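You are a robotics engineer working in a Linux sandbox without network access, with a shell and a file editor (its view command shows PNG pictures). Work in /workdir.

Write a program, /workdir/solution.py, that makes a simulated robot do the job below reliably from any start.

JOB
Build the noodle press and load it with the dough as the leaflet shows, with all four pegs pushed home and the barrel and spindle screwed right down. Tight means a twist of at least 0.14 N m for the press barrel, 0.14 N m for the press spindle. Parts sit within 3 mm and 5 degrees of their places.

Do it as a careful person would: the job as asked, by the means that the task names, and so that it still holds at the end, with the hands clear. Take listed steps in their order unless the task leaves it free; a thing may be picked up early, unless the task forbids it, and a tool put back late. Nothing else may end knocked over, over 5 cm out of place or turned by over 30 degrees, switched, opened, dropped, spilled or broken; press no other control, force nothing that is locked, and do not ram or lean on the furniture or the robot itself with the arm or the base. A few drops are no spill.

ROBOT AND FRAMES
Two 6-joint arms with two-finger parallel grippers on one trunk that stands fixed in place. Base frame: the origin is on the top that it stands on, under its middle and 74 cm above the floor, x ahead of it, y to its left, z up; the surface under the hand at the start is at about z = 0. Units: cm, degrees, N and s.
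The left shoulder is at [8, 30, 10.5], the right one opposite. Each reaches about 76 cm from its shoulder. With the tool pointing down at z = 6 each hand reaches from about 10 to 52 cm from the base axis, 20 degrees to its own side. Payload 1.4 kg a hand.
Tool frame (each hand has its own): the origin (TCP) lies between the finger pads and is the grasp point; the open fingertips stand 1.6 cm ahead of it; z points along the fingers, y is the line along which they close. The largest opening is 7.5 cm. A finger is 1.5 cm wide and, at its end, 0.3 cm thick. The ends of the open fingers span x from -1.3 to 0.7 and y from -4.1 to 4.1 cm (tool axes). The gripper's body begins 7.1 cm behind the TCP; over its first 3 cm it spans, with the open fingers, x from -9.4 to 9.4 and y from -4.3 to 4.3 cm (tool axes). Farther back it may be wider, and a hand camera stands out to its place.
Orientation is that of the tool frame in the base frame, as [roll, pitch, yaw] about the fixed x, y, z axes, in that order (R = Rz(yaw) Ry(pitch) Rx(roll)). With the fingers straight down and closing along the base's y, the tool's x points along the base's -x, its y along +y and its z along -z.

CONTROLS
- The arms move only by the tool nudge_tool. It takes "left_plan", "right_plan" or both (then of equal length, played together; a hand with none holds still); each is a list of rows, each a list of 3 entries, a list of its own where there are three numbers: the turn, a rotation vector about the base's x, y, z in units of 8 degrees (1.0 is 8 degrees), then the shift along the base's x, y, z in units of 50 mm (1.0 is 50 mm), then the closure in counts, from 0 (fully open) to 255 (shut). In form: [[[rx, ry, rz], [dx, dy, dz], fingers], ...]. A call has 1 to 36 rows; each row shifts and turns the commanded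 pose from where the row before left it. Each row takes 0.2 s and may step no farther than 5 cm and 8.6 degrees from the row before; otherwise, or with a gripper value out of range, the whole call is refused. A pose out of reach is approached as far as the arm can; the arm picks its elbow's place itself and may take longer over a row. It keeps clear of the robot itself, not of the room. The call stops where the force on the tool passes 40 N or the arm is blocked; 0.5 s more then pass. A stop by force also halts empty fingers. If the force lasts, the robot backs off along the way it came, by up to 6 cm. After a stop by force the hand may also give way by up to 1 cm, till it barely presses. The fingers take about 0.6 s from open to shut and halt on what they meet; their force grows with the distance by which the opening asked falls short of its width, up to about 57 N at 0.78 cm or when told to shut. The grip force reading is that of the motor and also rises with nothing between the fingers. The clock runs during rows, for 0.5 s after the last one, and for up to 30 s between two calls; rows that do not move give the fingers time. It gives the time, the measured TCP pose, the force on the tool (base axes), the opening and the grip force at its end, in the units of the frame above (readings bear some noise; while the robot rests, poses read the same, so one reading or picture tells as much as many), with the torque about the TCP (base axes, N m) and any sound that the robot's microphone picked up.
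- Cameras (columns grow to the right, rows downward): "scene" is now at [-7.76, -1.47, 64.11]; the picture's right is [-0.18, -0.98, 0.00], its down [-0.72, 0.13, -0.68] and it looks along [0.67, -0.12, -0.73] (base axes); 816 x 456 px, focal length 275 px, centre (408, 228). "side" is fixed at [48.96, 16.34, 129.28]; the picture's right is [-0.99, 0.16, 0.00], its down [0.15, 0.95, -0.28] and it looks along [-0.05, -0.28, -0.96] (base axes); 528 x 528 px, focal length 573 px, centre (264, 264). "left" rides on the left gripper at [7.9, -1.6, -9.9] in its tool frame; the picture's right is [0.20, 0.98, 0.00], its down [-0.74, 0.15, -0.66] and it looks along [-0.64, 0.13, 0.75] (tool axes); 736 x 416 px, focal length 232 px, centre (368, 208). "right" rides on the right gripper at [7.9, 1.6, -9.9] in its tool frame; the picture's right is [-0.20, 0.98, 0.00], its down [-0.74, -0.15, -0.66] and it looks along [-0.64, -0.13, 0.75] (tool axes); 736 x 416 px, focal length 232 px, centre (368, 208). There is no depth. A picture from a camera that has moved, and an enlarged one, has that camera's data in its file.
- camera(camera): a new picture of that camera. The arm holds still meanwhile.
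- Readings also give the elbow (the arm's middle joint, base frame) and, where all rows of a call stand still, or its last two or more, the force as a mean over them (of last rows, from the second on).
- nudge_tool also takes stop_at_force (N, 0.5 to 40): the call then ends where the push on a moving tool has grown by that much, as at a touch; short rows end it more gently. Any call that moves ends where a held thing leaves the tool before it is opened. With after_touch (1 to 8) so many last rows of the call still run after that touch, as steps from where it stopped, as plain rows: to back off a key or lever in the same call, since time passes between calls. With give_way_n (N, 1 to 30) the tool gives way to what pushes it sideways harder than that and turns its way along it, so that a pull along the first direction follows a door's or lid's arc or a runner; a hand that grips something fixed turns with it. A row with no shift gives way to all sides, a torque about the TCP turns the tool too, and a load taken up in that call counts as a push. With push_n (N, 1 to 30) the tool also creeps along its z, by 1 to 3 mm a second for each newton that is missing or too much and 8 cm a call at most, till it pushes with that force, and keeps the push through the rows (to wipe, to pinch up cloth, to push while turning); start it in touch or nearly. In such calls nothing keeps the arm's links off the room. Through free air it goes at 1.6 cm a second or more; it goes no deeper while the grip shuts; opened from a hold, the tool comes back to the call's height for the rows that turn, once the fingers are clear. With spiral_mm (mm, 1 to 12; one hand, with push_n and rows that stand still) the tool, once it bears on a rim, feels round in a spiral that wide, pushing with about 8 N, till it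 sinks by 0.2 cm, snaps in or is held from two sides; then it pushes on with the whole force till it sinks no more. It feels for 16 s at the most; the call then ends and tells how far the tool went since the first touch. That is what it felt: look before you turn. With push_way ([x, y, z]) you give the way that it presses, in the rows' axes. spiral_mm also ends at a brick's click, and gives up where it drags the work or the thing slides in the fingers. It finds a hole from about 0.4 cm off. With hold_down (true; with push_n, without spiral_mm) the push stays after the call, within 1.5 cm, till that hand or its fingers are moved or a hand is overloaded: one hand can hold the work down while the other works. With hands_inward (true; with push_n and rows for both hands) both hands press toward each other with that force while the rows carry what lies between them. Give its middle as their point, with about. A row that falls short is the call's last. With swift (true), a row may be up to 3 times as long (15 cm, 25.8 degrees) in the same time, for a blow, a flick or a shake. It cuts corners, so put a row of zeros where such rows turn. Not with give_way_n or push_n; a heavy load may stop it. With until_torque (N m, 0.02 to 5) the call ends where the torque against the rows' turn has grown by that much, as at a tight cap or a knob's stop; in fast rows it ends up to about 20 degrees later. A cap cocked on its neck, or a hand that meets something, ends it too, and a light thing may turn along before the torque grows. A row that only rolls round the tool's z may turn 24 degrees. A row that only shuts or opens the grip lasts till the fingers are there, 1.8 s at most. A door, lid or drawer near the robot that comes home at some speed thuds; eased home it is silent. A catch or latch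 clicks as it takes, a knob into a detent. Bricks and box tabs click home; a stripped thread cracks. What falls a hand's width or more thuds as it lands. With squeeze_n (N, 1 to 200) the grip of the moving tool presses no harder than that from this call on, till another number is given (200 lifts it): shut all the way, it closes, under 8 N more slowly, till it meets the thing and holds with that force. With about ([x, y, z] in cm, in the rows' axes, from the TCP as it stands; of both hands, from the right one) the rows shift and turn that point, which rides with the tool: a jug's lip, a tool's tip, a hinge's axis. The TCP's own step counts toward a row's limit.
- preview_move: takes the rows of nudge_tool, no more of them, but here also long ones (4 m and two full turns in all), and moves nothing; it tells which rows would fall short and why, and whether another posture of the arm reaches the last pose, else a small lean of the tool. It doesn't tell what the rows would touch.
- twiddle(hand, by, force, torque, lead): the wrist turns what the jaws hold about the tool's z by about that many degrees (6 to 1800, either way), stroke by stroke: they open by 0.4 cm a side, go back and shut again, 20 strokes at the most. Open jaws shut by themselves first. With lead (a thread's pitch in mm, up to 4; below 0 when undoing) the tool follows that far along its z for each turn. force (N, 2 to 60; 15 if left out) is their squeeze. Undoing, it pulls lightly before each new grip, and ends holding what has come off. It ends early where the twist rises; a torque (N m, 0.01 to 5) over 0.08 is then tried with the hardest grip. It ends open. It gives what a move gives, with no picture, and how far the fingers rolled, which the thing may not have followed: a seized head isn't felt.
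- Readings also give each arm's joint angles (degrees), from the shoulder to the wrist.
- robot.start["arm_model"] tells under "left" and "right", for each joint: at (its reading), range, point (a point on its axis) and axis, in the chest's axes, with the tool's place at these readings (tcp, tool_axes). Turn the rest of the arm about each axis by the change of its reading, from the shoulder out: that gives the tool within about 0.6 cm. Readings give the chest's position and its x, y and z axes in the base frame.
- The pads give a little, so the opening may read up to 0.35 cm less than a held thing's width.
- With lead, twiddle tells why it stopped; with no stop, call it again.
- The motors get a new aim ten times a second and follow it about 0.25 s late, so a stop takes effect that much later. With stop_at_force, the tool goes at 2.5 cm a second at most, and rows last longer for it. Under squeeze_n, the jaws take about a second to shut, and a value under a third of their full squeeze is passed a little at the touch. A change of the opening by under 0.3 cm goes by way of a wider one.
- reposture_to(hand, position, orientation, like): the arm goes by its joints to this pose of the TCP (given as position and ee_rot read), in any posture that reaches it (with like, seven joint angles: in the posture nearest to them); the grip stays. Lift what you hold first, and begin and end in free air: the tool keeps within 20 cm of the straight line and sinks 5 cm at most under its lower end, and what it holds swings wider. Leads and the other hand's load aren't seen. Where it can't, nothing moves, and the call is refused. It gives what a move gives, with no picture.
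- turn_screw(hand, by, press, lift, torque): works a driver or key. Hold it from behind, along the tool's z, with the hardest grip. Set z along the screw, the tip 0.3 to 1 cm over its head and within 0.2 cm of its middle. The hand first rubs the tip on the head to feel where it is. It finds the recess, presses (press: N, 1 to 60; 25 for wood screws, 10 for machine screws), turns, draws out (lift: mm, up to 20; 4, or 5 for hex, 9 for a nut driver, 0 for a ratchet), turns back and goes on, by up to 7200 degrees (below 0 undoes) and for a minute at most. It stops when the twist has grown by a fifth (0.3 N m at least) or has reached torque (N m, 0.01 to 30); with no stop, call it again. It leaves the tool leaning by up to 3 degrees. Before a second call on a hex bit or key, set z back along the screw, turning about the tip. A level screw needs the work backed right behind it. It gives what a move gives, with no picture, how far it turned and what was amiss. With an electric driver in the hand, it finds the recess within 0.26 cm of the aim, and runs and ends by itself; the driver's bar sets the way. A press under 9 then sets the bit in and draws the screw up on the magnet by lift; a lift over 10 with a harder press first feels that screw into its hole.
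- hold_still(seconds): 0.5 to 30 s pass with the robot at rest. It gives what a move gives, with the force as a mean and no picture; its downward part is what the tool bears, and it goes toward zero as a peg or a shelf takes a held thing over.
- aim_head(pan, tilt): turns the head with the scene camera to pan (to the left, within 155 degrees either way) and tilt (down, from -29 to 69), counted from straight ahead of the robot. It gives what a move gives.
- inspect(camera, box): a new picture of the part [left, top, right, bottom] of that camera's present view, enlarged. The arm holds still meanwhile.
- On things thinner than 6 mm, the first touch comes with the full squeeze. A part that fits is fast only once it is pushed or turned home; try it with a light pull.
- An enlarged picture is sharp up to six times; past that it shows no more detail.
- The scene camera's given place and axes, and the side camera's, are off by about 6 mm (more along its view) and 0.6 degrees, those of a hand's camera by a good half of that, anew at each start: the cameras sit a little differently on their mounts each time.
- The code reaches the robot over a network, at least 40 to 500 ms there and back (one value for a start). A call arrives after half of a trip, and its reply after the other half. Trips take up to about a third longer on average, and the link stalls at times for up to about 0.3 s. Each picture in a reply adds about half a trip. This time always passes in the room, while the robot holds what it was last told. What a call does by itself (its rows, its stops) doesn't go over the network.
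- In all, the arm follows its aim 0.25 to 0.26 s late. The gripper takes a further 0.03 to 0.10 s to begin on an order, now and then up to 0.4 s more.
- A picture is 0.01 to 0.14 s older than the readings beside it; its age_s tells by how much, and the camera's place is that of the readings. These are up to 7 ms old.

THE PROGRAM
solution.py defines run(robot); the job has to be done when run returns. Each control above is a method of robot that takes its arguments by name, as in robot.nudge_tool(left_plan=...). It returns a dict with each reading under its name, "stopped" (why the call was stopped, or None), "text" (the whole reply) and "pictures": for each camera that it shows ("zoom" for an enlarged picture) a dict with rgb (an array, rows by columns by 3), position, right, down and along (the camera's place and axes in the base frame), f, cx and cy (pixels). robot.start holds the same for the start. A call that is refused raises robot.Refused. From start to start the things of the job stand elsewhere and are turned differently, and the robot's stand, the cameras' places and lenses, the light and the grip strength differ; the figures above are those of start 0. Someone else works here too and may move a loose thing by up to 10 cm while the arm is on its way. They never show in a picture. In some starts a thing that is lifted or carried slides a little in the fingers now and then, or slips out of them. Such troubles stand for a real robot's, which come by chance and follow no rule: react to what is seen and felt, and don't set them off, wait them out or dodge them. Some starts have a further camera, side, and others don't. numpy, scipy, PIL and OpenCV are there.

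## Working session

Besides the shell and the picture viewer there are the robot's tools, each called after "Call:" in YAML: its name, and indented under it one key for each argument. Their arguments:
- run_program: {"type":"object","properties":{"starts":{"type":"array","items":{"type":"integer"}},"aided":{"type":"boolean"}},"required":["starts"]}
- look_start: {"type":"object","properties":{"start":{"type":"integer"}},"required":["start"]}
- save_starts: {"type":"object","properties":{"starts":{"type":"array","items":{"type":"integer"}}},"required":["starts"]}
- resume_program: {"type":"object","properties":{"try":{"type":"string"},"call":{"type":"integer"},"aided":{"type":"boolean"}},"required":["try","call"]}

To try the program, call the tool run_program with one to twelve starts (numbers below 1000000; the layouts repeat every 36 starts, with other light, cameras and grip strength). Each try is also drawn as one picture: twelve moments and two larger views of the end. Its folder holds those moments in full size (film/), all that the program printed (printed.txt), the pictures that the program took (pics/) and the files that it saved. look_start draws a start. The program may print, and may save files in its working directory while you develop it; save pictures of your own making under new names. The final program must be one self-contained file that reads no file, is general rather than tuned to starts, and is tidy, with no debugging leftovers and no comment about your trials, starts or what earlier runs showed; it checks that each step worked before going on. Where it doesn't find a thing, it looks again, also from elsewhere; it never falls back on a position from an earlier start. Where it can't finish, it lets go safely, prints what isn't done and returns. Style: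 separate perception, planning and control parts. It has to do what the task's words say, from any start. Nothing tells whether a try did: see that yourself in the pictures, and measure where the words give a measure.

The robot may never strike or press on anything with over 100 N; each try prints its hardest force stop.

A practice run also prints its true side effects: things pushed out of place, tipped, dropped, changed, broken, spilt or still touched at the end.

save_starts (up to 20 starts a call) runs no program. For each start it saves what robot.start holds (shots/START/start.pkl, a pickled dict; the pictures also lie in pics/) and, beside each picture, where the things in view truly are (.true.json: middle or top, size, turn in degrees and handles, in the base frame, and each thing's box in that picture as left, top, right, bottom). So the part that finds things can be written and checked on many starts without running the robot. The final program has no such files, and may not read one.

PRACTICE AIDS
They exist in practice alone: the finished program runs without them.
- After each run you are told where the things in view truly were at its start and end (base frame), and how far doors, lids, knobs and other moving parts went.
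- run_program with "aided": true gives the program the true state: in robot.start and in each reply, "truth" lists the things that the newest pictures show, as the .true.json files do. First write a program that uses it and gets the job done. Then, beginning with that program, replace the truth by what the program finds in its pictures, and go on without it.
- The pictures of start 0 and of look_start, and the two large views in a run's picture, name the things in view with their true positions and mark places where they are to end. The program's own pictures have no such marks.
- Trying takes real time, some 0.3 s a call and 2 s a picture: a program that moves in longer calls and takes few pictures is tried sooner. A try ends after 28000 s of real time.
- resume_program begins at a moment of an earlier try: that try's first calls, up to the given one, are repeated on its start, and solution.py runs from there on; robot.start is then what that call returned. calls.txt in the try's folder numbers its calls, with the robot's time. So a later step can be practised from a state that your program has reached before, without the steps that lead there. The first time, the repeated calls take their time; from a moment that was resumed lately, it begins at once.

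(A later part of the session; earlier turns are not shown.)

Call:
run_program:
  starts: [0,1,2,3,5,6,7,8,9,10,11,12]

```text
start 0: the program ran to its end; ended at 1959 s after 932 calls; force stops 0; side effects: none; picture: runs/036_start0/film.png
truly, at the start (base frame, cm): press base middle [55.2, -8.8, 1.6], turned 91.0 degrees; press post middle [48.8, 22.8, 13.3], turned -94.0 degrees; press post middle [48.2, 13.8, 13.3], turned -94.0 degrees; steel bowl middle [46.7, -42.0, 2.7], turned -90.0 degrees; press bed middle [39.0, 19.0, 1.8], turned -94.0 degrees; noodle die middle [47.9, -24.3, 0.8], turned 87.0 degrees; rice dough middle [33.8, -54.2, 1.9], turned 6.0 degrees; press plunger middle [24.0, -25.1, 2.4], turned -163.0 degrees; press beam middle [31.8, 18.9, 1.5], turned -92.0 degrees; press peg middle [28.2, -43.5, 1.4], turned 52.0 degrees; press peg middle [24.2, -50.4, 1.4], turned 31.0 degrees; press peg middle [14.5, -35.8, 0.9], turned 85.0 degrees; press peg middle [12.8, -56.0, 0.9], turned 31.0 degrees; press barrel middle [37.9, -44.9, 3.6], turned -89.0 degrees; press spindle middle [47.7, -65.7, 3.9], turned -16.0 degrees; frame tray middle [37.5, 19.1, 1.4], turned -94.0 degrees
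truly, at the end (base frame, cm): press base middle [30.9, 0.2, 1.6], turned 75.0 degrees; press post middle [33.0, 8.0, 13.4], turned -105.0 degrees; press post middle [28.9, -7.5, 13.4], turned -105.0 degrees; steel bowl middle [30.9, 0.2, 5.0], turned 22.0 degrees; press bed middle [30.9, 0.3, 10.1], turned -105.0 degrees; noodle die middle [30.9, 0.2, 11.6], turned 110.0 degrees; rice dough middle [30.9, 0.2, 13.7], turned 53.0 degrees; press plunger middle [31.0, 0.2, 17.5], turned -114.0 degrees; press beam middle [30.9, 0.3, 22.4], turned -105.0 degrees; press peg middle [33.1, 8.0, 11.5], turned -105.0 degrees; press peg middle [28.8, -7.8, 24.3], turned 75.0 degrees; press peg middle [34.6, 10.4, 24.3], turned -137.0 degrees; press peg middle [28.9, -7.6, 11.5], turned 75.0 degrees; press barrel middle [30.9, 0.3, 13.7], turned -15.0 degrees; press spindle middle [47.7, -65.7, 3.9], turned -16.0 degrees; frame tray middle [38.8, 23.8, 1.4], turned -103.0 degrees
ne 2858, in insist
    raise Stuck(str(trouble))
<run_path>.Stuck: the second upper peg is not home

start 1: the program ran to its end; ended at 2593 s after 1018 calls; force stops 0; side effects: none; picture: runs/036_start1/film.png
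truly, at the start (base frame, cm): press base middle [17.2, 13.3, 1.6], turned 174.0 degrees; press post middle [53.9, 57.1, 13.3], turned -88.0 degrees; press post middle [54.2, 48.1, 13.3], turned -88.0 degrees; steel bowl middle [52.0, 23.6, 2.2], turned 31.0 degrees; press bed middle [44.6, 52.3, 1.8], turned -88.0 degrees; noodle die middle [46.7, -37.9, 0.8], turned -79.0 degrees; rice dough middle [32.9, -24.2, 1.9], turned 102.0 degrees; press plunger middle [47.0, -11.1, 2.9], turned -157.0 degrees; press beam middle [31.9, 51.5, 1.5], turned -78.0 degrees; press peg middle [28.7, -17.8, 1.4], turned -90.0 degrees; press peg middle [28.7, -23.7, 1.4], turned 90.0 degrees; press peg middle [12.3, -10.3, 0.9], turned -156.0 degrees; press peg middle [10.2, -16.3, 0.9], turned 82.0 degrees; press barrel middle [37.3, -16.2, 3.6], turned -178.0 degrees; press spindle middle [44.7, -25.9, 4.4], turned -94.0 degrees; fittings tray middle [37.2, -17.5, 1.6], turned -90.0 degrees
truly, at the end (base frame, cm): press base middle [33.0, 10.8, 1.6], turned 106.0 degrees; press post middle [30.9, 18.6, 13.4], turned -75.0 degrees; press post middle [35.2, 3.1, 13.4], turned -75.0 degrees; steel bowl middle [33.0, 10.9, 5.0], turned -73.0 degrees; press bed middle [33.0, 10.8, 10.1], turned -75.0 degrees; noodle die middle [33.0, 10.9, 11.6], turned -73.0 degrees; rice dough middle [33.0, 10.8, 13.7], turned -136.0 degrees; press plunger middle [33.1, 10.7, 17.5], turned -130.0 degrees; press beam middle [33.0, 10.8, 22.4], turned 105.0 degrees; press peg middle [30.9, 18.6, 11.5], turned -75.0 degrees; press peg middle [35.2, 3.0, 11.5], turned 106.0 degrees; press peg middle [35.2, 2.9, 24.3], turned 106.0 degrees; press peg middle [30.9, 18.6, 24.3], turned -73.0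 degrees; press barrel middle [33.0, 10.8, 13.7], turned -129.0 degrees; press spindle middle [33.0, 10.8, 24.2], turned -76.0 degrees; frame tray middle [43.1, 52.3, 1.4], turned -88.0 degrees
DONE

start 2: the program ran to its end; ended at 716 s after 313 calls; force stops 0; side effects: none; picture: runs/036_start2/film.png
truly, at the start (base frame, cm): press base middle [38.5, -13.6, 1.6], turned -93.0 degrees; press post middle [48.6, 24.2, 13.3], turned -91.0 degrees; press post middle [48.5, 15.2, 13.3], turned -91.0 degrees; steel bowl middle [47.7, -39.9, 2.7], turned 93.0 degrees; press bed middle [53.5, -3.7, 1.3], turned -111.0 degrees; noodle die middle [24.7, -18.6, 0.8], turned 81.0 degrees; rice dough middle [35.7, -56.0, 1.9], turned -90.0 degrees; press plunger middle [20.1, -27.3, 2.4], turned -151.0 degrees; press beam middle [33.6, 19.1, 1.5], turned -46.0 degrees; press peg middle [28.7, -47.8, 1.4], turned -90.0 degrees; press peg middle [32.0, -67.1, 0.9], turned 41.0 degrees; press peg middle [18.3, -53.2, 0.9], turned 116.0 degrees; press peg middle [2.8, -50.1, 0.9], turned -172.0 degrees; press barrel middle [37.4, -49.9, 3.6], turned 71.0 degrees; press spindle middle [40.6, -66.2, 3.9], turned 36.0 degrees; frame tray middle [37.5, 19.8, 1.4], turned -91.0 degrees
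truly, at the end (base frame, cm): press base middle [38.2, -8.2, 1.6], turned -99.0 degrees; press post middle [39.5, -0.3, 13.4], turned -100.0 degrees; press post middle [36.9, -16.1, 13.4], turned -99.0 degrees; steel bowl middle [38.1, -8.3, 5.0], turned 178.0 degrees; press bed middle [38.2, -8.2, 10.1], turned 81.0 degrees; noodle die middle [24.7, -18.6, 0.8], turned 81.0 degrees; rice dough middle [35.7, -56.0, 1.9], turned -90.0 degrees; press plunger middle [20.1, -27.3, 2.4], turned -151.0 degrees; press beam middle [33.6, 19.1, 1.5], turned -46.0 degrees; press peg middle [36.8, -16.2, 11.5], turned 81.0 degrees; press peg middle [32.0, -67.1, 0.9], turned 41.0 degrees; press peg middle [18.3, -53.2, 0.9], turned 116.0 degrees; press peg middle [39.3, 5.5, 2.4], turned -55.0 degrees; press barrel middle [37.4, -49.9, 3.6], turned 71.0 degrees; press spindle middle [40.6, -66.2, 3.9], turned 36.0 degrees; frame tray middle [37.5, 19.8, 1.4], turned -91.0 degrees
858, in insist
    raise Stuck(str(trouble))
<run_path>.Stuck: the second lower peg is not in sight

start 3: the program did not end by itself; ended at 52 s after 27 calls; force stops 0; side effects: none; picture: runs/036_start3/film.png
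truly, at the start (base frame, cm): press base middle [41.2, 19.3, 1.6], turned -141.0 degrees; press post middle [46.7, 54.5, 13.3], turned -88.0 degrees; press post middle [47.1, 45.6, 13.3], turned -88.0 degrees; steel bowl middle [46.7, -12.0, 2.7], turned -90.0 degrees; press bed middle [31.7, 47.5, 1.8], turned 150.0 degrees; noodle die middle [48.4, -0.9, 0.8], turned -37.0 degrees; rice dough middle [32.8, -37.4, 1.4], turned -135.0 degrees; press plunger middle [28.7, -1.4, 2.4], turned 99.0 degrees; press beam middle [22.5, 15.4, 1.0], turned -90.0 degrees; press peg middle [28.7, -17.8, 1.4], turned -90.0 degrees; press peg middle [31.2, -26.9, 1.4], turned 146.0 degrees; press peg middle [12.6, -12.9, 0.9], turned 81.0 degrees; press peg middle [22.7, -35.1, 0.9], turned 39.0 degrees; press barrel middle [35.1, -15.3, 3.6], turned 37.0 degrees; press spindle middle [44.9, -26.7, 4.4], turned -26.0 degrees; fittings tray middle [37.2, -17.5, 1.6], turned -90.0 degrees
truly, at the end (base frame, cm): press base middle [41.2, 19.3, 1.6], turned -141.0 degrees; press post middle [46.7, 54.5, 13.3], turned -88.0 degrees; press post middle [47.1, 45.6, 13.3], turned -88.0 degrees; steel bowl middle [46.7, -12.0, 2.7], turned -90.0 degrees; press bed middle [31.7, 47.5, 1.8], turned 150.0 degrees; noodle die middle [48.4, -0.9, 0.8], turned -37.0 degrees; rice dough middle [32.8, -37.4, 1.4], turned -135.0 degrees; press plunger middle [28.7, -1.4, 2.4], turned 99.0 degrees; press beam middle [22.5, 15.4, 1.0], turned -90.0 degrees; press peg middle [28.7, -17.8, 1.4], turned -90.0 degrees; press peg middle [31.2, -26.9, 1.4], turned 146.0 degrees; press peg middle [12.6, -12.9, 0.9], turned 81.0 degrees; press peg middle [22.7, -35.1, 0.9], turned 39.0 degrees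; press barrel middle [35.1, -15.3, 3.6], turned 37.0 degrees; press spindle middle [44.9, -26.7, 4.4], turned -26.0 degrees; fittings tray middle [37.2, -17.5, 1.6], turned -90.0 degrees

start 5: the simulator could not run this start; take another

start 6: the simulator could not run this start; take another

start 7: the program ran to its end; ended at 267 s after 129 calls; force stops 0; side effects: np post1 is still touched; picture: runs/036_start7/film.png
truly, at the start (base frame, cm): press base middle [33.9, 15.8, 1.6], turned 89.0 degrees; press post middle [48.9, 63.2, 13.3], turned -85.0 degrees; press post middle [49.7, 54.2, 13.3], turned -85.0 degrees; steel bowl middle [41.7, -7.0, 2.7], turned -90.0 degrees; press bed middle [39.8, 58.0, 1.8], turned -85.0 degrees; noodle die middle [28.9, -27.5, 0.8], turned -33.0 degrees; rice dough middle [30.7, -21.0, 1.9], turned -90.0 degrees; press plunger middle [45.4, 16.7, 2.4], turned 103.0 degrees; press beam middle [32.3, 33.7, 1.0], turned -4.0 degrees; press peg middle [26.5, -4.3, 1.4], turned 33.0 degrees; press peg middle [23.7, -18.7, 1.4], turned 90.0 degrees; press peg middle [19.9, -7.2, 1.4], turned 171.0 degrees; press peg middle [18.1, -21.0, 1.4], turned 128.0 degrees; press barrel middle [37.3, -16.4, 3.6], turned 168.0 degrees; press spindle middle [41.7, -26.2, 3.9], turned 133.0 degrees; fittings tray middle [32.2, -12.5, 1.6], turned -90.0 degrees
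truly, at the end (base frame, cm): press base middle [35.8, 14.1, 1.6], turned 107.0 degrees; press post middle [48.9, 63.2, 13.3], turned -85.0 degrees; press post middle [38.5, 6.5, 16.6], turned -73.0 degrees; steel bowl middle [41.7, -7.0, 2.7], turned -90.0 degrees; press bed middle [39.8, 58.0, 1.8], turned -85.0 degrees; noodle die middle [28.9, -27.5, 0.8], turned -33.0 degrees; rice dough middle [30.7, -21.0, 1.9], turned -90.0 degrees; press plunger middle [54.4, 24.6, 2.4], turned 146.0 degrees; press beam middle [32.3, 33.7, 1.0], turned -4.0 degrees; press peg middle [26.5, -4.3, 1.4], turned 33.0 degrees; press peg middle [23.7, -18.7, 1.4], turned 90.0 degrees; press peg middle [19.9, -7.2, 1.4], turned 171.0 degrees; press peg middle [18.1, -21.0, 1.4], turned 128.0 degrees; press barrel middle [37.3, -16.4, 3.6], turned 168.0 degrees; press spindle middle [41.7, -26.2, 3.9], turned 133.0 degrees; fittings tray middle [32.2, -12.5, 1.6], turned -90.0 degrees

    raise Stuck(str(trouble))
<run_path>.Stuck: the first post and its place are not both in sight

start 8: the program ran to its end; ended at 2002 s after 967 calls; force stops 0; side effects: np dough broken; picture: runs/036_start8/film.png
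truly, at the start (base frame, cm): press base middle [45.4, 24.8, 1.6], turned -140.0 degrees; press post middle [48.7, 56.5, 13.3], turned -97.0 degrees; press post middle [47.6, 47.5, 13.3], turned -97.0 degrees; steel bowl middle [23.3, 11.7, 2.2], turned 127.0 degrees; press bed middle [38.8, 53.2, 1.8], turned -97.0 degrees; noodle die middle [39.2, -4.5, 1.3], turned 57.0 degrees; rice dough middle [30.7, -21.0, 1.9], turned -90.0 degrees; press plunger middle [36.7, 6.4, 2.4], turned -148.0 degrees; press beam middle [27.6, 54.4, 1.5], turned 82.0 degrees; press peg middle [24.3, -18.1, 1.4], turned -17.0 degrees; press peg middle [31.3, -32.5, 0.9], turned -39.0 degrees; press peg middle [18.7, -12.8, 1.4], turned -90.0 degrees; press peg middle [23.6, -32.3, 0.9], turned -113.0 degrees; press barrel middle [30.7, -12.5, 3.6], turned -90.0 degrees; press spindle middle [39.9, -21.6, 4.4], turned -40.0 degrees; fittings tray middle [32.2, -12.5, 1.6], turned -90.0 degrees
truly, at the end (base frame, cm): press base middle [37.5, 14.6, 1.6], turned -74.0 degrees; press post middle [35.4, 22.3, 13.4], turned -74.0 degrees; press post middle [39.7, 6.9, 13.4], turned -74.0 degrees; steel bowl middle [37.5, 14.6, 5.0], turned 139.0 degrees; press bed middle [37.5, 14.6, 10.1], turned -75.0 degrees; noodle die middle [37.5, 14.6, 11.5], turned 63.0 degrees; rice dough middle [37.5, 14.7, 14.0], turned -66.0 degrees; press plunger middle [37.6, 14.4, 18.0], turned -131.0 degrees; press beam middle [37.5, 14.7, 22.6], turned -74.0 degrees; press peg middle [39.7, 6.8, 11.5], turned 105.0 degrees; press peg middle [39.7, 6.9, 24.5], turned 107.0 degrees; press peg middle [35.4, 22.4, 11.5], turned -74.0 degrees; press peg middle [35.4, 22.4, 24.5], turned -74.0 degrees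; press barrel middle [37.5, 14.6, 13.7], turned -10.0 degrees; press spindle middle [37.5, 14.7, 24.3], turned -87.0 degrees; frame tray middle [37.3, 53.4, 1.4], turned -97.0 degrees
DONE

start 9: the simulator could not run this start; take another

start 10: the program ran to its end; ended at 354 s after 159 calls; force stops 0; side effects: np post0 is still touched; picture: runs/036_start10/film.png
truly, at the start (base frame, cm): press base middle [58.8, 24.8, 1.6], turned -83.0 degrees; press post middle [47.6, 57.2, 13.3], turned -90.0 degrees; press post middle [47.7, 48.2, 13.3], turned -90.0 degrees; steel bowl middle [37.7, 5.6, 2.2], turned -27.0 degrees; press bed middle [38.2, 52.6, 1.8], turned -90.0 degrees; noodle die middle [11.7, -15.9, 0.8], turned 113.0 degrees; rice dough middle [38.3, -24.0, 1.9], turned 67.0 degrees; press plunger middle [43.1, 26.8, 2.4], turned -156.0 degrees; press beam middle [29.2, 52.5, 1.5], turned -90.0 degrees; press peg middle [28.7, -17.8, 1.4], turned -90.0 degrees; press peg middle [26.4, -29.2, 1.4], turned -3.0 degrees; press peg middle [12.3, -7.4, 0.9], turned -160.0 degrees; press peg middle [23.3, -21.2, 1.4], turned 67.0 degrees; press barrel middle [35.7, -17.5, 3.6], turned -90.0 degrees; press spindle middle [37.6, -35.5, 3.9], turned -125.0 degrees; fittings tray middle [37.2, -17.5, 1.6], turned -90.0 degrees
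truly, at the end (base frame, cm): press base middle [33.7, 10.1, 1.6], turned -76.0 degrees; press post middle [32.6, 18.2, 20.8], turned -77.0 degrees; press post middle [35.6, 2.3, 13.4], turned -76.0 degrees; steel bowl middle [9.5, 10.7, 2.2], turned -129.0 degrees; press bed middle [38.2, 52.7, 1.8], turned -89.0 degrees; noodle die middle [11.7, -15.9, 0.8], turned 113.0 degrees; rice dough middle [38.3, -24.0, 1.9], turned 67.0 degrees; press plunger middle [13.1, 56.3, 2.4], turned -123.0 degrees; press beam middle [29.2, 52.6, 1.5], turned -89.0 degrees; press peg middle [28.7, -17.8, 1.4], turned -90.0 degrees; press peg middle [26.4, -29.2, 1.4], turned -3.0 degrees; press peg middle [12.3, -7.4, 0.9], turned -160.0 degrees; press peg middle [23.3, -21.2, 1.4], turned 67.0 degrees; press barrel middle [35.7, -17.5, 3.6], turned -90.0 degrees; press spindle middle [37.6, -35.5, 3.9], turned -125.0 degrees; frame tray middle [36.7, 52.6, 1.4], turned -89.0 degrees
8, in insist
    raise Stuck(str(trouble))
<run_path>.Stuck: there is no place to set the post down

start 11: the simulator could not run this start; take another

start 12: the program did not end by itself; ended at 32 s after 18 calls; force stops 0; side effects: none; picture: runs/036_start12/film.png
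truly, at the start (base frame, cm): press base middle [44.9, 0.8, 1.6], turned -121.0 degrees; press post middle [50.9, 34.4, 13.3], turned -94.0 degrees; press post middle [50.3, 25.4, 13.3], turned -94.0 degrees; steel bowl middle [45.5, -27.8, 2.7], turned -94.0 degrees; press bed middle [41.1, 30.5, 1.8], turned -94.0 degrees; noodle die middle [34.9, -32.2, 1.3], turned -62.0 degrees; rice dough middle [38.8, -59.5, 1.4], turned -24.0 degrees; press plunger middle [24.2, -7.0, 2.4], turned 73.0 degrees; press beam middle [32.1, 31.1, 1.5], turned -94.0 degrees; press peg middle [27.9, -37.6, 1.4], turned 98.0 degrees; press peg middle [27.4, -45.5, 1.4], turned 32.0 degrees; press peg middle [22.2, -35.8, 1.4], turned -88.0 degrees; press peg middle [9.5, -45.7, 0.9], turned -166.0 degrees; press barrel middle [35.4, -42.0, 3.6], turned -47.0 degrees; press spindle middle [46.4, -46.1, 4.4], turned 164.0 degrees; fittings tray middle [35.6, -35.0, 1.6], turned -88.0 degrees
truly, at the end (base frame, cm): press base middle [44.9, 0.8, 1.6], turned -121.0 degrees; press post middle [50.9, 34.4, 13.3], turned -94.0 degrees; press post middle [50.3, 25.4, 13.3], turned -94.0 degrees; steel bowl middle [45.5, -27.8, 2.7], turned -94.0 degrees; press bed middle [41.1, 30.5, 1.8], turned -94.0 degrees; noodle die middle [34.9, -32.2, 1.3], turned -62.0 degrees; rice dough middle [38.8, -59.5, 1.4], turned -24.0 degrees; press plunger middle [24.2, -7.0, 2.4], turned 73.0 degrees; press beam middle [32.1, 31.1, 1.5], turned -94.0 degrees; press peg middle [27.9, -37.6, 1.4], turned 98.0 degrees; press peg middle [27.4, -45.5, 1.4], turned 32.0 degrees; press peg middle [22.2, -35.8, 1.4], turned -88.0 degrees; press barrel middle [35.4, -42.0, 3.6], turned -47.0 degrees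; press spindle middle [46.4, -46.1, 4.4], turned 164.0 degrees; frame tray middle [39.6, 30.6, 1.4], turned -94.0 degrees; fittings tray middle [35.6, -35.0, 1.6], turned -88.0 degrees
```

```bash
cd /workdir; ls; wc -l src/*; ls runs | tail -20; cat dev/r1.py; cat dev/b.sh; cat dev/l.sh
```

```text
dev
old
pics
runs
shots
solution.py
src
start0
   155 src/10_geometry.py
   205 src/20_shapes.py
   132 src/22_hand.py
   238 src/25_parts.py
   101 src/28_world.py
   280 src/30_fit.py
   182 src/32_finder.py
    74 src/35_calibration.py
   249 src/40_eyes.py
   212 src/50_room.py
    87 src/52_holds.py
   299 src/54_planner.py
   177 src/60_arm.py
   168 src/70_skills.py
   311 src/80_job.py
  2870 total
028_start4
029_start4
030_start14
031_start4
032_start4
033_start4
034_start4
035_start4
036_start0
036_start1
036_start10
036_start11
036_start12
036_start2
036_start3
036_start5
036_start6
036_start7
036_start8
036_start9
LAST=14; Job.TRIES=4; HEADSHOTS=True
def headshot(job,name):
    if not HEADSHOTS: return
    for a in job.arms:
        if not job.is_parked(a): job.park(a)
    w=job.eyes.lenses['scene']; px=w.project(apply(job.press.T,[(x,y,z) for x in (-13,13) for y in (-6,6) for z in (0,29)]))
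    p=job.eyes.enlarged('scene',w,px.min(0)-8,px.max(0)+8); p={k:p[k] for k in ('rgb','f','cx','cy')}
    _pk.dump(p,open('head_%s.pkl'%name,'wb'))
def run(robot):
    job=Job(Rob(robot))
    try:
        at=resume(job)
        if not at:
            job.get_ready(); dump(job,'ready'); at='ready'
        if at=='ready':
            job.insist(job.place_base); headshot(job,'base'); dump(job,'base')
        job.planner.reserved=job.planner.site[None]
        for k,seat in enumerate(LEAFLET_ORDER[:LAST]):
            if seat not in job.world.seated:
                job.insist(job.fit_part,seat)
                if seat.kind is not PEG or k==4: headshot(job,'s%02d'%k)
                dump(job,'s%02d'%k); at='s%02d'%k
            if at=='s%02d'%k:
                if seat.kind is PEG: job.insist(job.push_home,seat); dump(job,'t%02d'%k)
                if seat.kind in TURNING_GRIPS: job.insist(job.screw_down,seat); dump(job,'t%02d'%k)
        headshot(job,'end'); log('DONE'); print('DONE')
    except Exception: log(_tb.format_exc()); print(_tb.format_exc()[-100:])
#!/bin/sh
# builds solution.py from src, the harness and a dev script
cd /workdir; cat src/*.py dev/harness.py "$@" > solution.py; python -c "import ast;ast.parse(open('/workdir/solution.py').read())"
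#!/bin/sh
# dev/l.sh RUN_START [from-regex] : log without the plain moves
sed -n "/${2:-STATE ready\\|RESUMED}/,\$p" /workdir/runs/$1/log.txt | grep -v "${3:-  mv \\|  route\\|shut}" | cut -c1-${4:-190}
```

```bash
cd /workdir; for s in 3 12; do echo == $s; ls runs/036_start$s; tail -5 runs/036_start$s/printed.txt; tail -8 runs/036_start$s/calls.txt; done; cat dev/harness.py
```

```text
== 3
calls.txt
film
film.png
k0017.jpg
k0019.jpg
k0021.jpg
k0023.jpg
log.txt
pics
printed.txt
solution.py
20 37.9 s nudge_tool
21 38.2 s camera
22 41.7 s nudge_tool
23 42.1 s camera
24 46.3 s nudge_tool
25 50.0 s nudge_tool
26 50.3 s camera
27 51.3 s camera
== 12
calls.txt
film
film.png
log.txt
pics
printed.txt
solution.py
11 17.1 s inspect
12 17.4 s inspect
13 17.7 s inspect
14 18.0 s inspect
15 18.3 s inspect
16 18.6 s inspect
17 18.9 s inspect
18 31.9 s nudge_tool


# ---- dev harness ----
import pickle as _pk, time as _tm, os as _os, traceback as _tb, builtins as _bi
np.set_printoptions(precision=2,suppress=True,linewidth=220)
cv2.setNumThreads(1)
_LOG=open('log.txt','w'); _T0=_tm.time(); _ST=dict(calls=0,time=0,last=None,pic=0)
def log(*a): _LOG.write('#%d t%.0f '%(_ST['calls'],_ST['time'])+' '.join(('%.2f'%x if isinstance(x,(float,np.floating)) else str(x)) for x in a)+'\n'); _LOG.flush()
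def ps(T): return '(%.2f %.2f %.2f y%.1f t%.1f)'%(*T[:3,3],yaw_of(T),tilt_of(T))
def dv(A,B): s=step_between(A,B); return '[%.2f %.2f %.2f | %.1f %.1f %.1f]'%(*s[3:],*(s[:3]/RAD))
class Rob:
    def __init__(s,r): s.r=r; s.start=r.start; s.Refused=r.Refused; _ST['last']=r.start; _ST['time']=r.start['time']
    def __getattr__(s,n):
        def f(**k):
            out=getattr(s.r,n)(**k); _ST['calls']+=1
            if 'time' in out: _ST['time']=out['time']
            if 'left_position' in out: _ST['last']=out
            if out.get('truth'): _ST['truth']=out['truth']
            if out.get('stopped'): log('STOPPED',out['stopped'])
            snd=[l for l in out.get('text','').split('\n') if 'sound' in l.lower() or 'hear' in l.lower()]
            snd+=[l for l in out.get('text','').split('\n') if l and not l.startswith(('left_','right_','time','chest','head','left joints allow','right joints allow','{'))]
            snd=[l for l in snd if not (out.get('stopped') and l.startswith(out['stopped'][:20]))]
            if snd and n=='nudge_tool': log('TEXT',snd)
            return out
        return f
def wrapm(cls,name,after=None,before=None):
    f=getattr(cls,name)
    def g(self,*a,**k):
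        if before: before(self,*a,**k)
        t=_tm.process_time(); r=f(self,*a,**k)
        if after: after(self,r,_tm.process_time()-t,*a,**k)
        return r
    setattr(cls,name,g)
def _fl(self,r,dt,postures,pace=1.0,free=True,**k):
    L=_ST['last']; log('   mv',self.side[0],'free' if free else 'CONT',ps(self.tool),'miss',dv(self.model.tool(self.aim),self.tool),'F',L[self.side+'_wrist_force'],'M',L[self.side+'_wrist_torque'],'op %.2f'%self.opening,k or '')
wrapm(Arm,'follow',_fl)
wrapm(Arm,'shut',lambda s,r,dt,*a: log('   shut',s.side,a,s.opening,_ST['last'][s.side+'_finger_force']))
_FITS=[]; _fit0=fit
def fit(sights,*a,**k):
    r=_fit0(sights,*a,**k); _FITS.extend(sights); del _FITS[:-300]; return r
def overlay(name,views):
    ims=[]
    for v in views:
        im=v.rgb.copy(); last={}
        for s in _FITS:
            if s.view.rgb is v.rgb and hasattr(s,'points'): last[(id(s.shape),)+tuple(np.round(s.pose.T[:2,3]/3))]=s
        for s in last.values():
            if len(s.points):
                for p,w in zip(s.view.project(apply(s.pose.T,s.points)),s.support): cv2.circle(im,(int(p[0]*16),int(p[1]*16)),8,(0,255,0) if w>.5 else (255,0,255),-1,cv2.LINE_AA,4)
        ims.append(im)
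    cv2.imwrite(name+'.jpg',np.concatenate(ims,1)[...,::-1],[cv2.IMWRITE_JPEG_QUALITY,92])
def _lb(self,arm,thing=None,*a,**k): _ST['b']=(arm.tool,thing.T if thing else None,arm.held.T if arm.held else None); _ST['q']=[]
def _la(self,r,dt,arm,thing=None,*a,**k):
    b=_ST['b']; n='k%04d'%_ST['calls']
    log('  LOOK',n,arm.side,r,'q',' '.join(_ST['q']),'tool',dv(b[0],arm.tool),(thing.kind.name+dv(b[1],thing.T)) if thing else '',('held '+dv(b[2],arm.held.T)) if arm.held and b[2] is not None else '','cpu %.1f'%dt)
    overlay(n,self.views)
wrapm(Eyes,'look',_la,_lb)
wrapm(Eyes,'look_from_head',lambda s,r,dt,arm,f:(_ST['q'].append('HEAD %s'%[round(x.quality(),2) for x in _FITS[-2:]]),_la(s,r,dt,arm)),lambda s,arm,f:_lb(s,arm))
for _n in ('measure_held','place_camera','measure'):
    wrapm(Eyes,_n,(lambda n: lambda s,r,dt,*a,**k: _ST.setdefault('q',[]).append('%s=%.2f'%(n[-4:],r[0] if isinstance(r,tuple) else r)))(_n))
wrapm(Eyes,'calibrate_fingers',lambda s,r,dt,arm: log('  fingers',arm.side,r,dv(ArmModel(arm.side).mount,arm.model.mount)))
wrapm(Finder,'find',lambda s,r,dt,*a,**k: log('  FOUND',[(t.kind.name,ps(t.T)) for t in r] if len(r)<6 else len(r),'cpu %.1f'%dt))
def _mv(s,m,dt,*a): log(' PLAN',m.arm.side,m.part.kind.name,ps(m.part.T),'cost %.1f'%m.cost,'grip',[g.pose is m.take.grip.pose for g in m.part.kind.grips+m.part.kind.spare].index(True),'tool tilt %.0f head %.0f'%(180-tilt_of(m.take.tool),azimuth(-m.take.tool[:3,0]+m.take.tool[:3,2])),'put',ps(m.put) if m.put is not None else None,'cpu %.1f'%dt)
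wrapm(Planner,'next_move',_mv); wrapm(Planner,'move_off_site',_mv)
wrapm(Planner,'choose_site',lambda s,r,dt: log(' SITE',ps(s.site),'cpu %.1f'%dt))
wrapm(Room,'route',lambda s,r,dt,*a,**k: log('   route',len(r),'cpu %.1f'%dt) if len(r)>2 else None)
_KINDS={k.name:k for k in list(KIT)+[FRAME_TRAY,FITTINGS_TRAY]}
def dump(job,name):
    th=lambda t:(t.kind.name,t.T)
    d=dict(things=[th(t) for t in job.world.things],site=job.planner.site,scene=job.eyes.scene.T if job.eyes.scene else None,calls=_ST['calls'],seated=[(s.name,T) for s,T in job.world.seated.items()],
      arms=[dict({k:v for k,v in vars(a).items() if isinstance(v,(np.ndarray,int,float,bool))},model={k:v for k,v in vars(a.model).items() if k!='linkage'},held=th(a.held) if a.held else None,grip=tuple(a.grip) if a.grip else None) for a in job.arms])
    _pk.dump({n:(v.rgb.shape,v.f,v.centre) for n,v in job.eyes.lenses.items()},open('lenses.pkl','wb'))
    _pk.dump(d,open('st_%s.pkl'%name,'wb')); log('STATE',name,'real %.0f'%(_tm.time()-_T0))
def load(job,path):
    d=_pk.load(open(path,'rb')); mk=lambda t:Thing(_KINDS[t[0]],t[1])
    job.world.things[:]=[mk(t) for t in d['things']]; job.planner.site=d['site']; job.eyes.scene=Estimate(d['scene']); _ST['calls']=d['calls']
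    for n,T in d['seated']: job.world.set_seat([s for s in LEAFLET_ORDER if s.name==n][0],T)
    S0=_pk.load(open(_os.path.dirname(path)+'/lenses.pkl','rb')) if _os.path.exists(_os.path.dirname(path)+'/lenses.pkl') else {}
    for n,(sh,f,c) in S0.items(): job.eyes.lenses[n]=View(dict(rgb=np.zeros(sh,np.uint8),f=f,cx=c[0]+.5,cy=c[1]+.5),job.eyes.scene)
    for a,x in zip(job.arms,d['arms']):
        vars(a.model).update(x.pop('model')); h=x.pop('held'); g=x.pop('grip'); vars(a).update(x); a.held=mk(h) if h else None; a.grip=Grip(*g) if g else None; pass
def resume(job):
    "finds the saved state whose arm postures are those of robot.start"
    import glob
    if job.robot.start['time']<1: return None
    start=_os.getcwd().split('_start')[-1].split('_')[0]; best=[]
    for f in glob.glob('/workdir/runs/*_start%s*/st_*.pkl'%start):
        d=_pk.load(open(f,'rb')); best.append((round(sum(np.abs(a.q-x['q']).max() for a,x in zip(job.arms,d['arms'])),1),f))
    e,f=min(best); load(job,f); log('RESUMED',f,e); return f.split('st_')[-1][:-4]
wrapm(Job,'note',lambda s,r,dt,e: log('MISHAP',type(e).__name__,e,' < '.join(f.name for f in _tb.extract_tb(e.__traceback__)[::-1] if f.name!='g')))
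wrapm(Finder,'review',lambda s,r,dt: log('  REVIEW missing',[k.name for k in s.world.missing()],'cpu %.1f'%dt) or cv2.imwrite('v%04d.jpg'%_ST['calls'],s.view.rgb[...,::-1]))
wrapm(Arm,'shake_loose',lambda s,r,dt: log('   mv shake',dv(s.model.tool(s.aim),s.tool),'off %.2f'%s.off(s.model.tool(s.aim))))
def _se(s,r,dt,arm,seat,*a): n='k%04d'%_ST['calls']; log('  CHECK',n,seat.name,'q',' '.join(_ST['q'][-3:]),dv(s.world.seated[seat],r[1]),ps(r[1])); overlay(n,s.views)
wrapm(Eyes,'look_at_seat',_se)
wrapm(Builder,'stroke',lambda s,r,dt,sc,sq: log('STROKE',sc.seat.name,'sq',sq,'h',sc.height(),'head',sc.heading()-sc.last,'twist',r,ps(s.press.T)))
wrapm(Builder,'push_in',lambda s,r,dt,f: log(' PUSHED',f.seat.name,r,'dist',f.distance()))
wrapm(Builder,'wiggle',lambda s,r,dt,f,d: log(' WIGGLE',f.seat.name,d,'dist',f.distance()))
wrapm(Planner,'move_along',lambda s,m,dt,way: log(' PLAN base',m.arm.side,'cost',m.cost,len(m.put),'of',len(way),'tilt %.0f'%(180-tilt_of(m.take.tool)),ps(way[0]),ps(way[-1]),'cpu %.1f'%dt))
```

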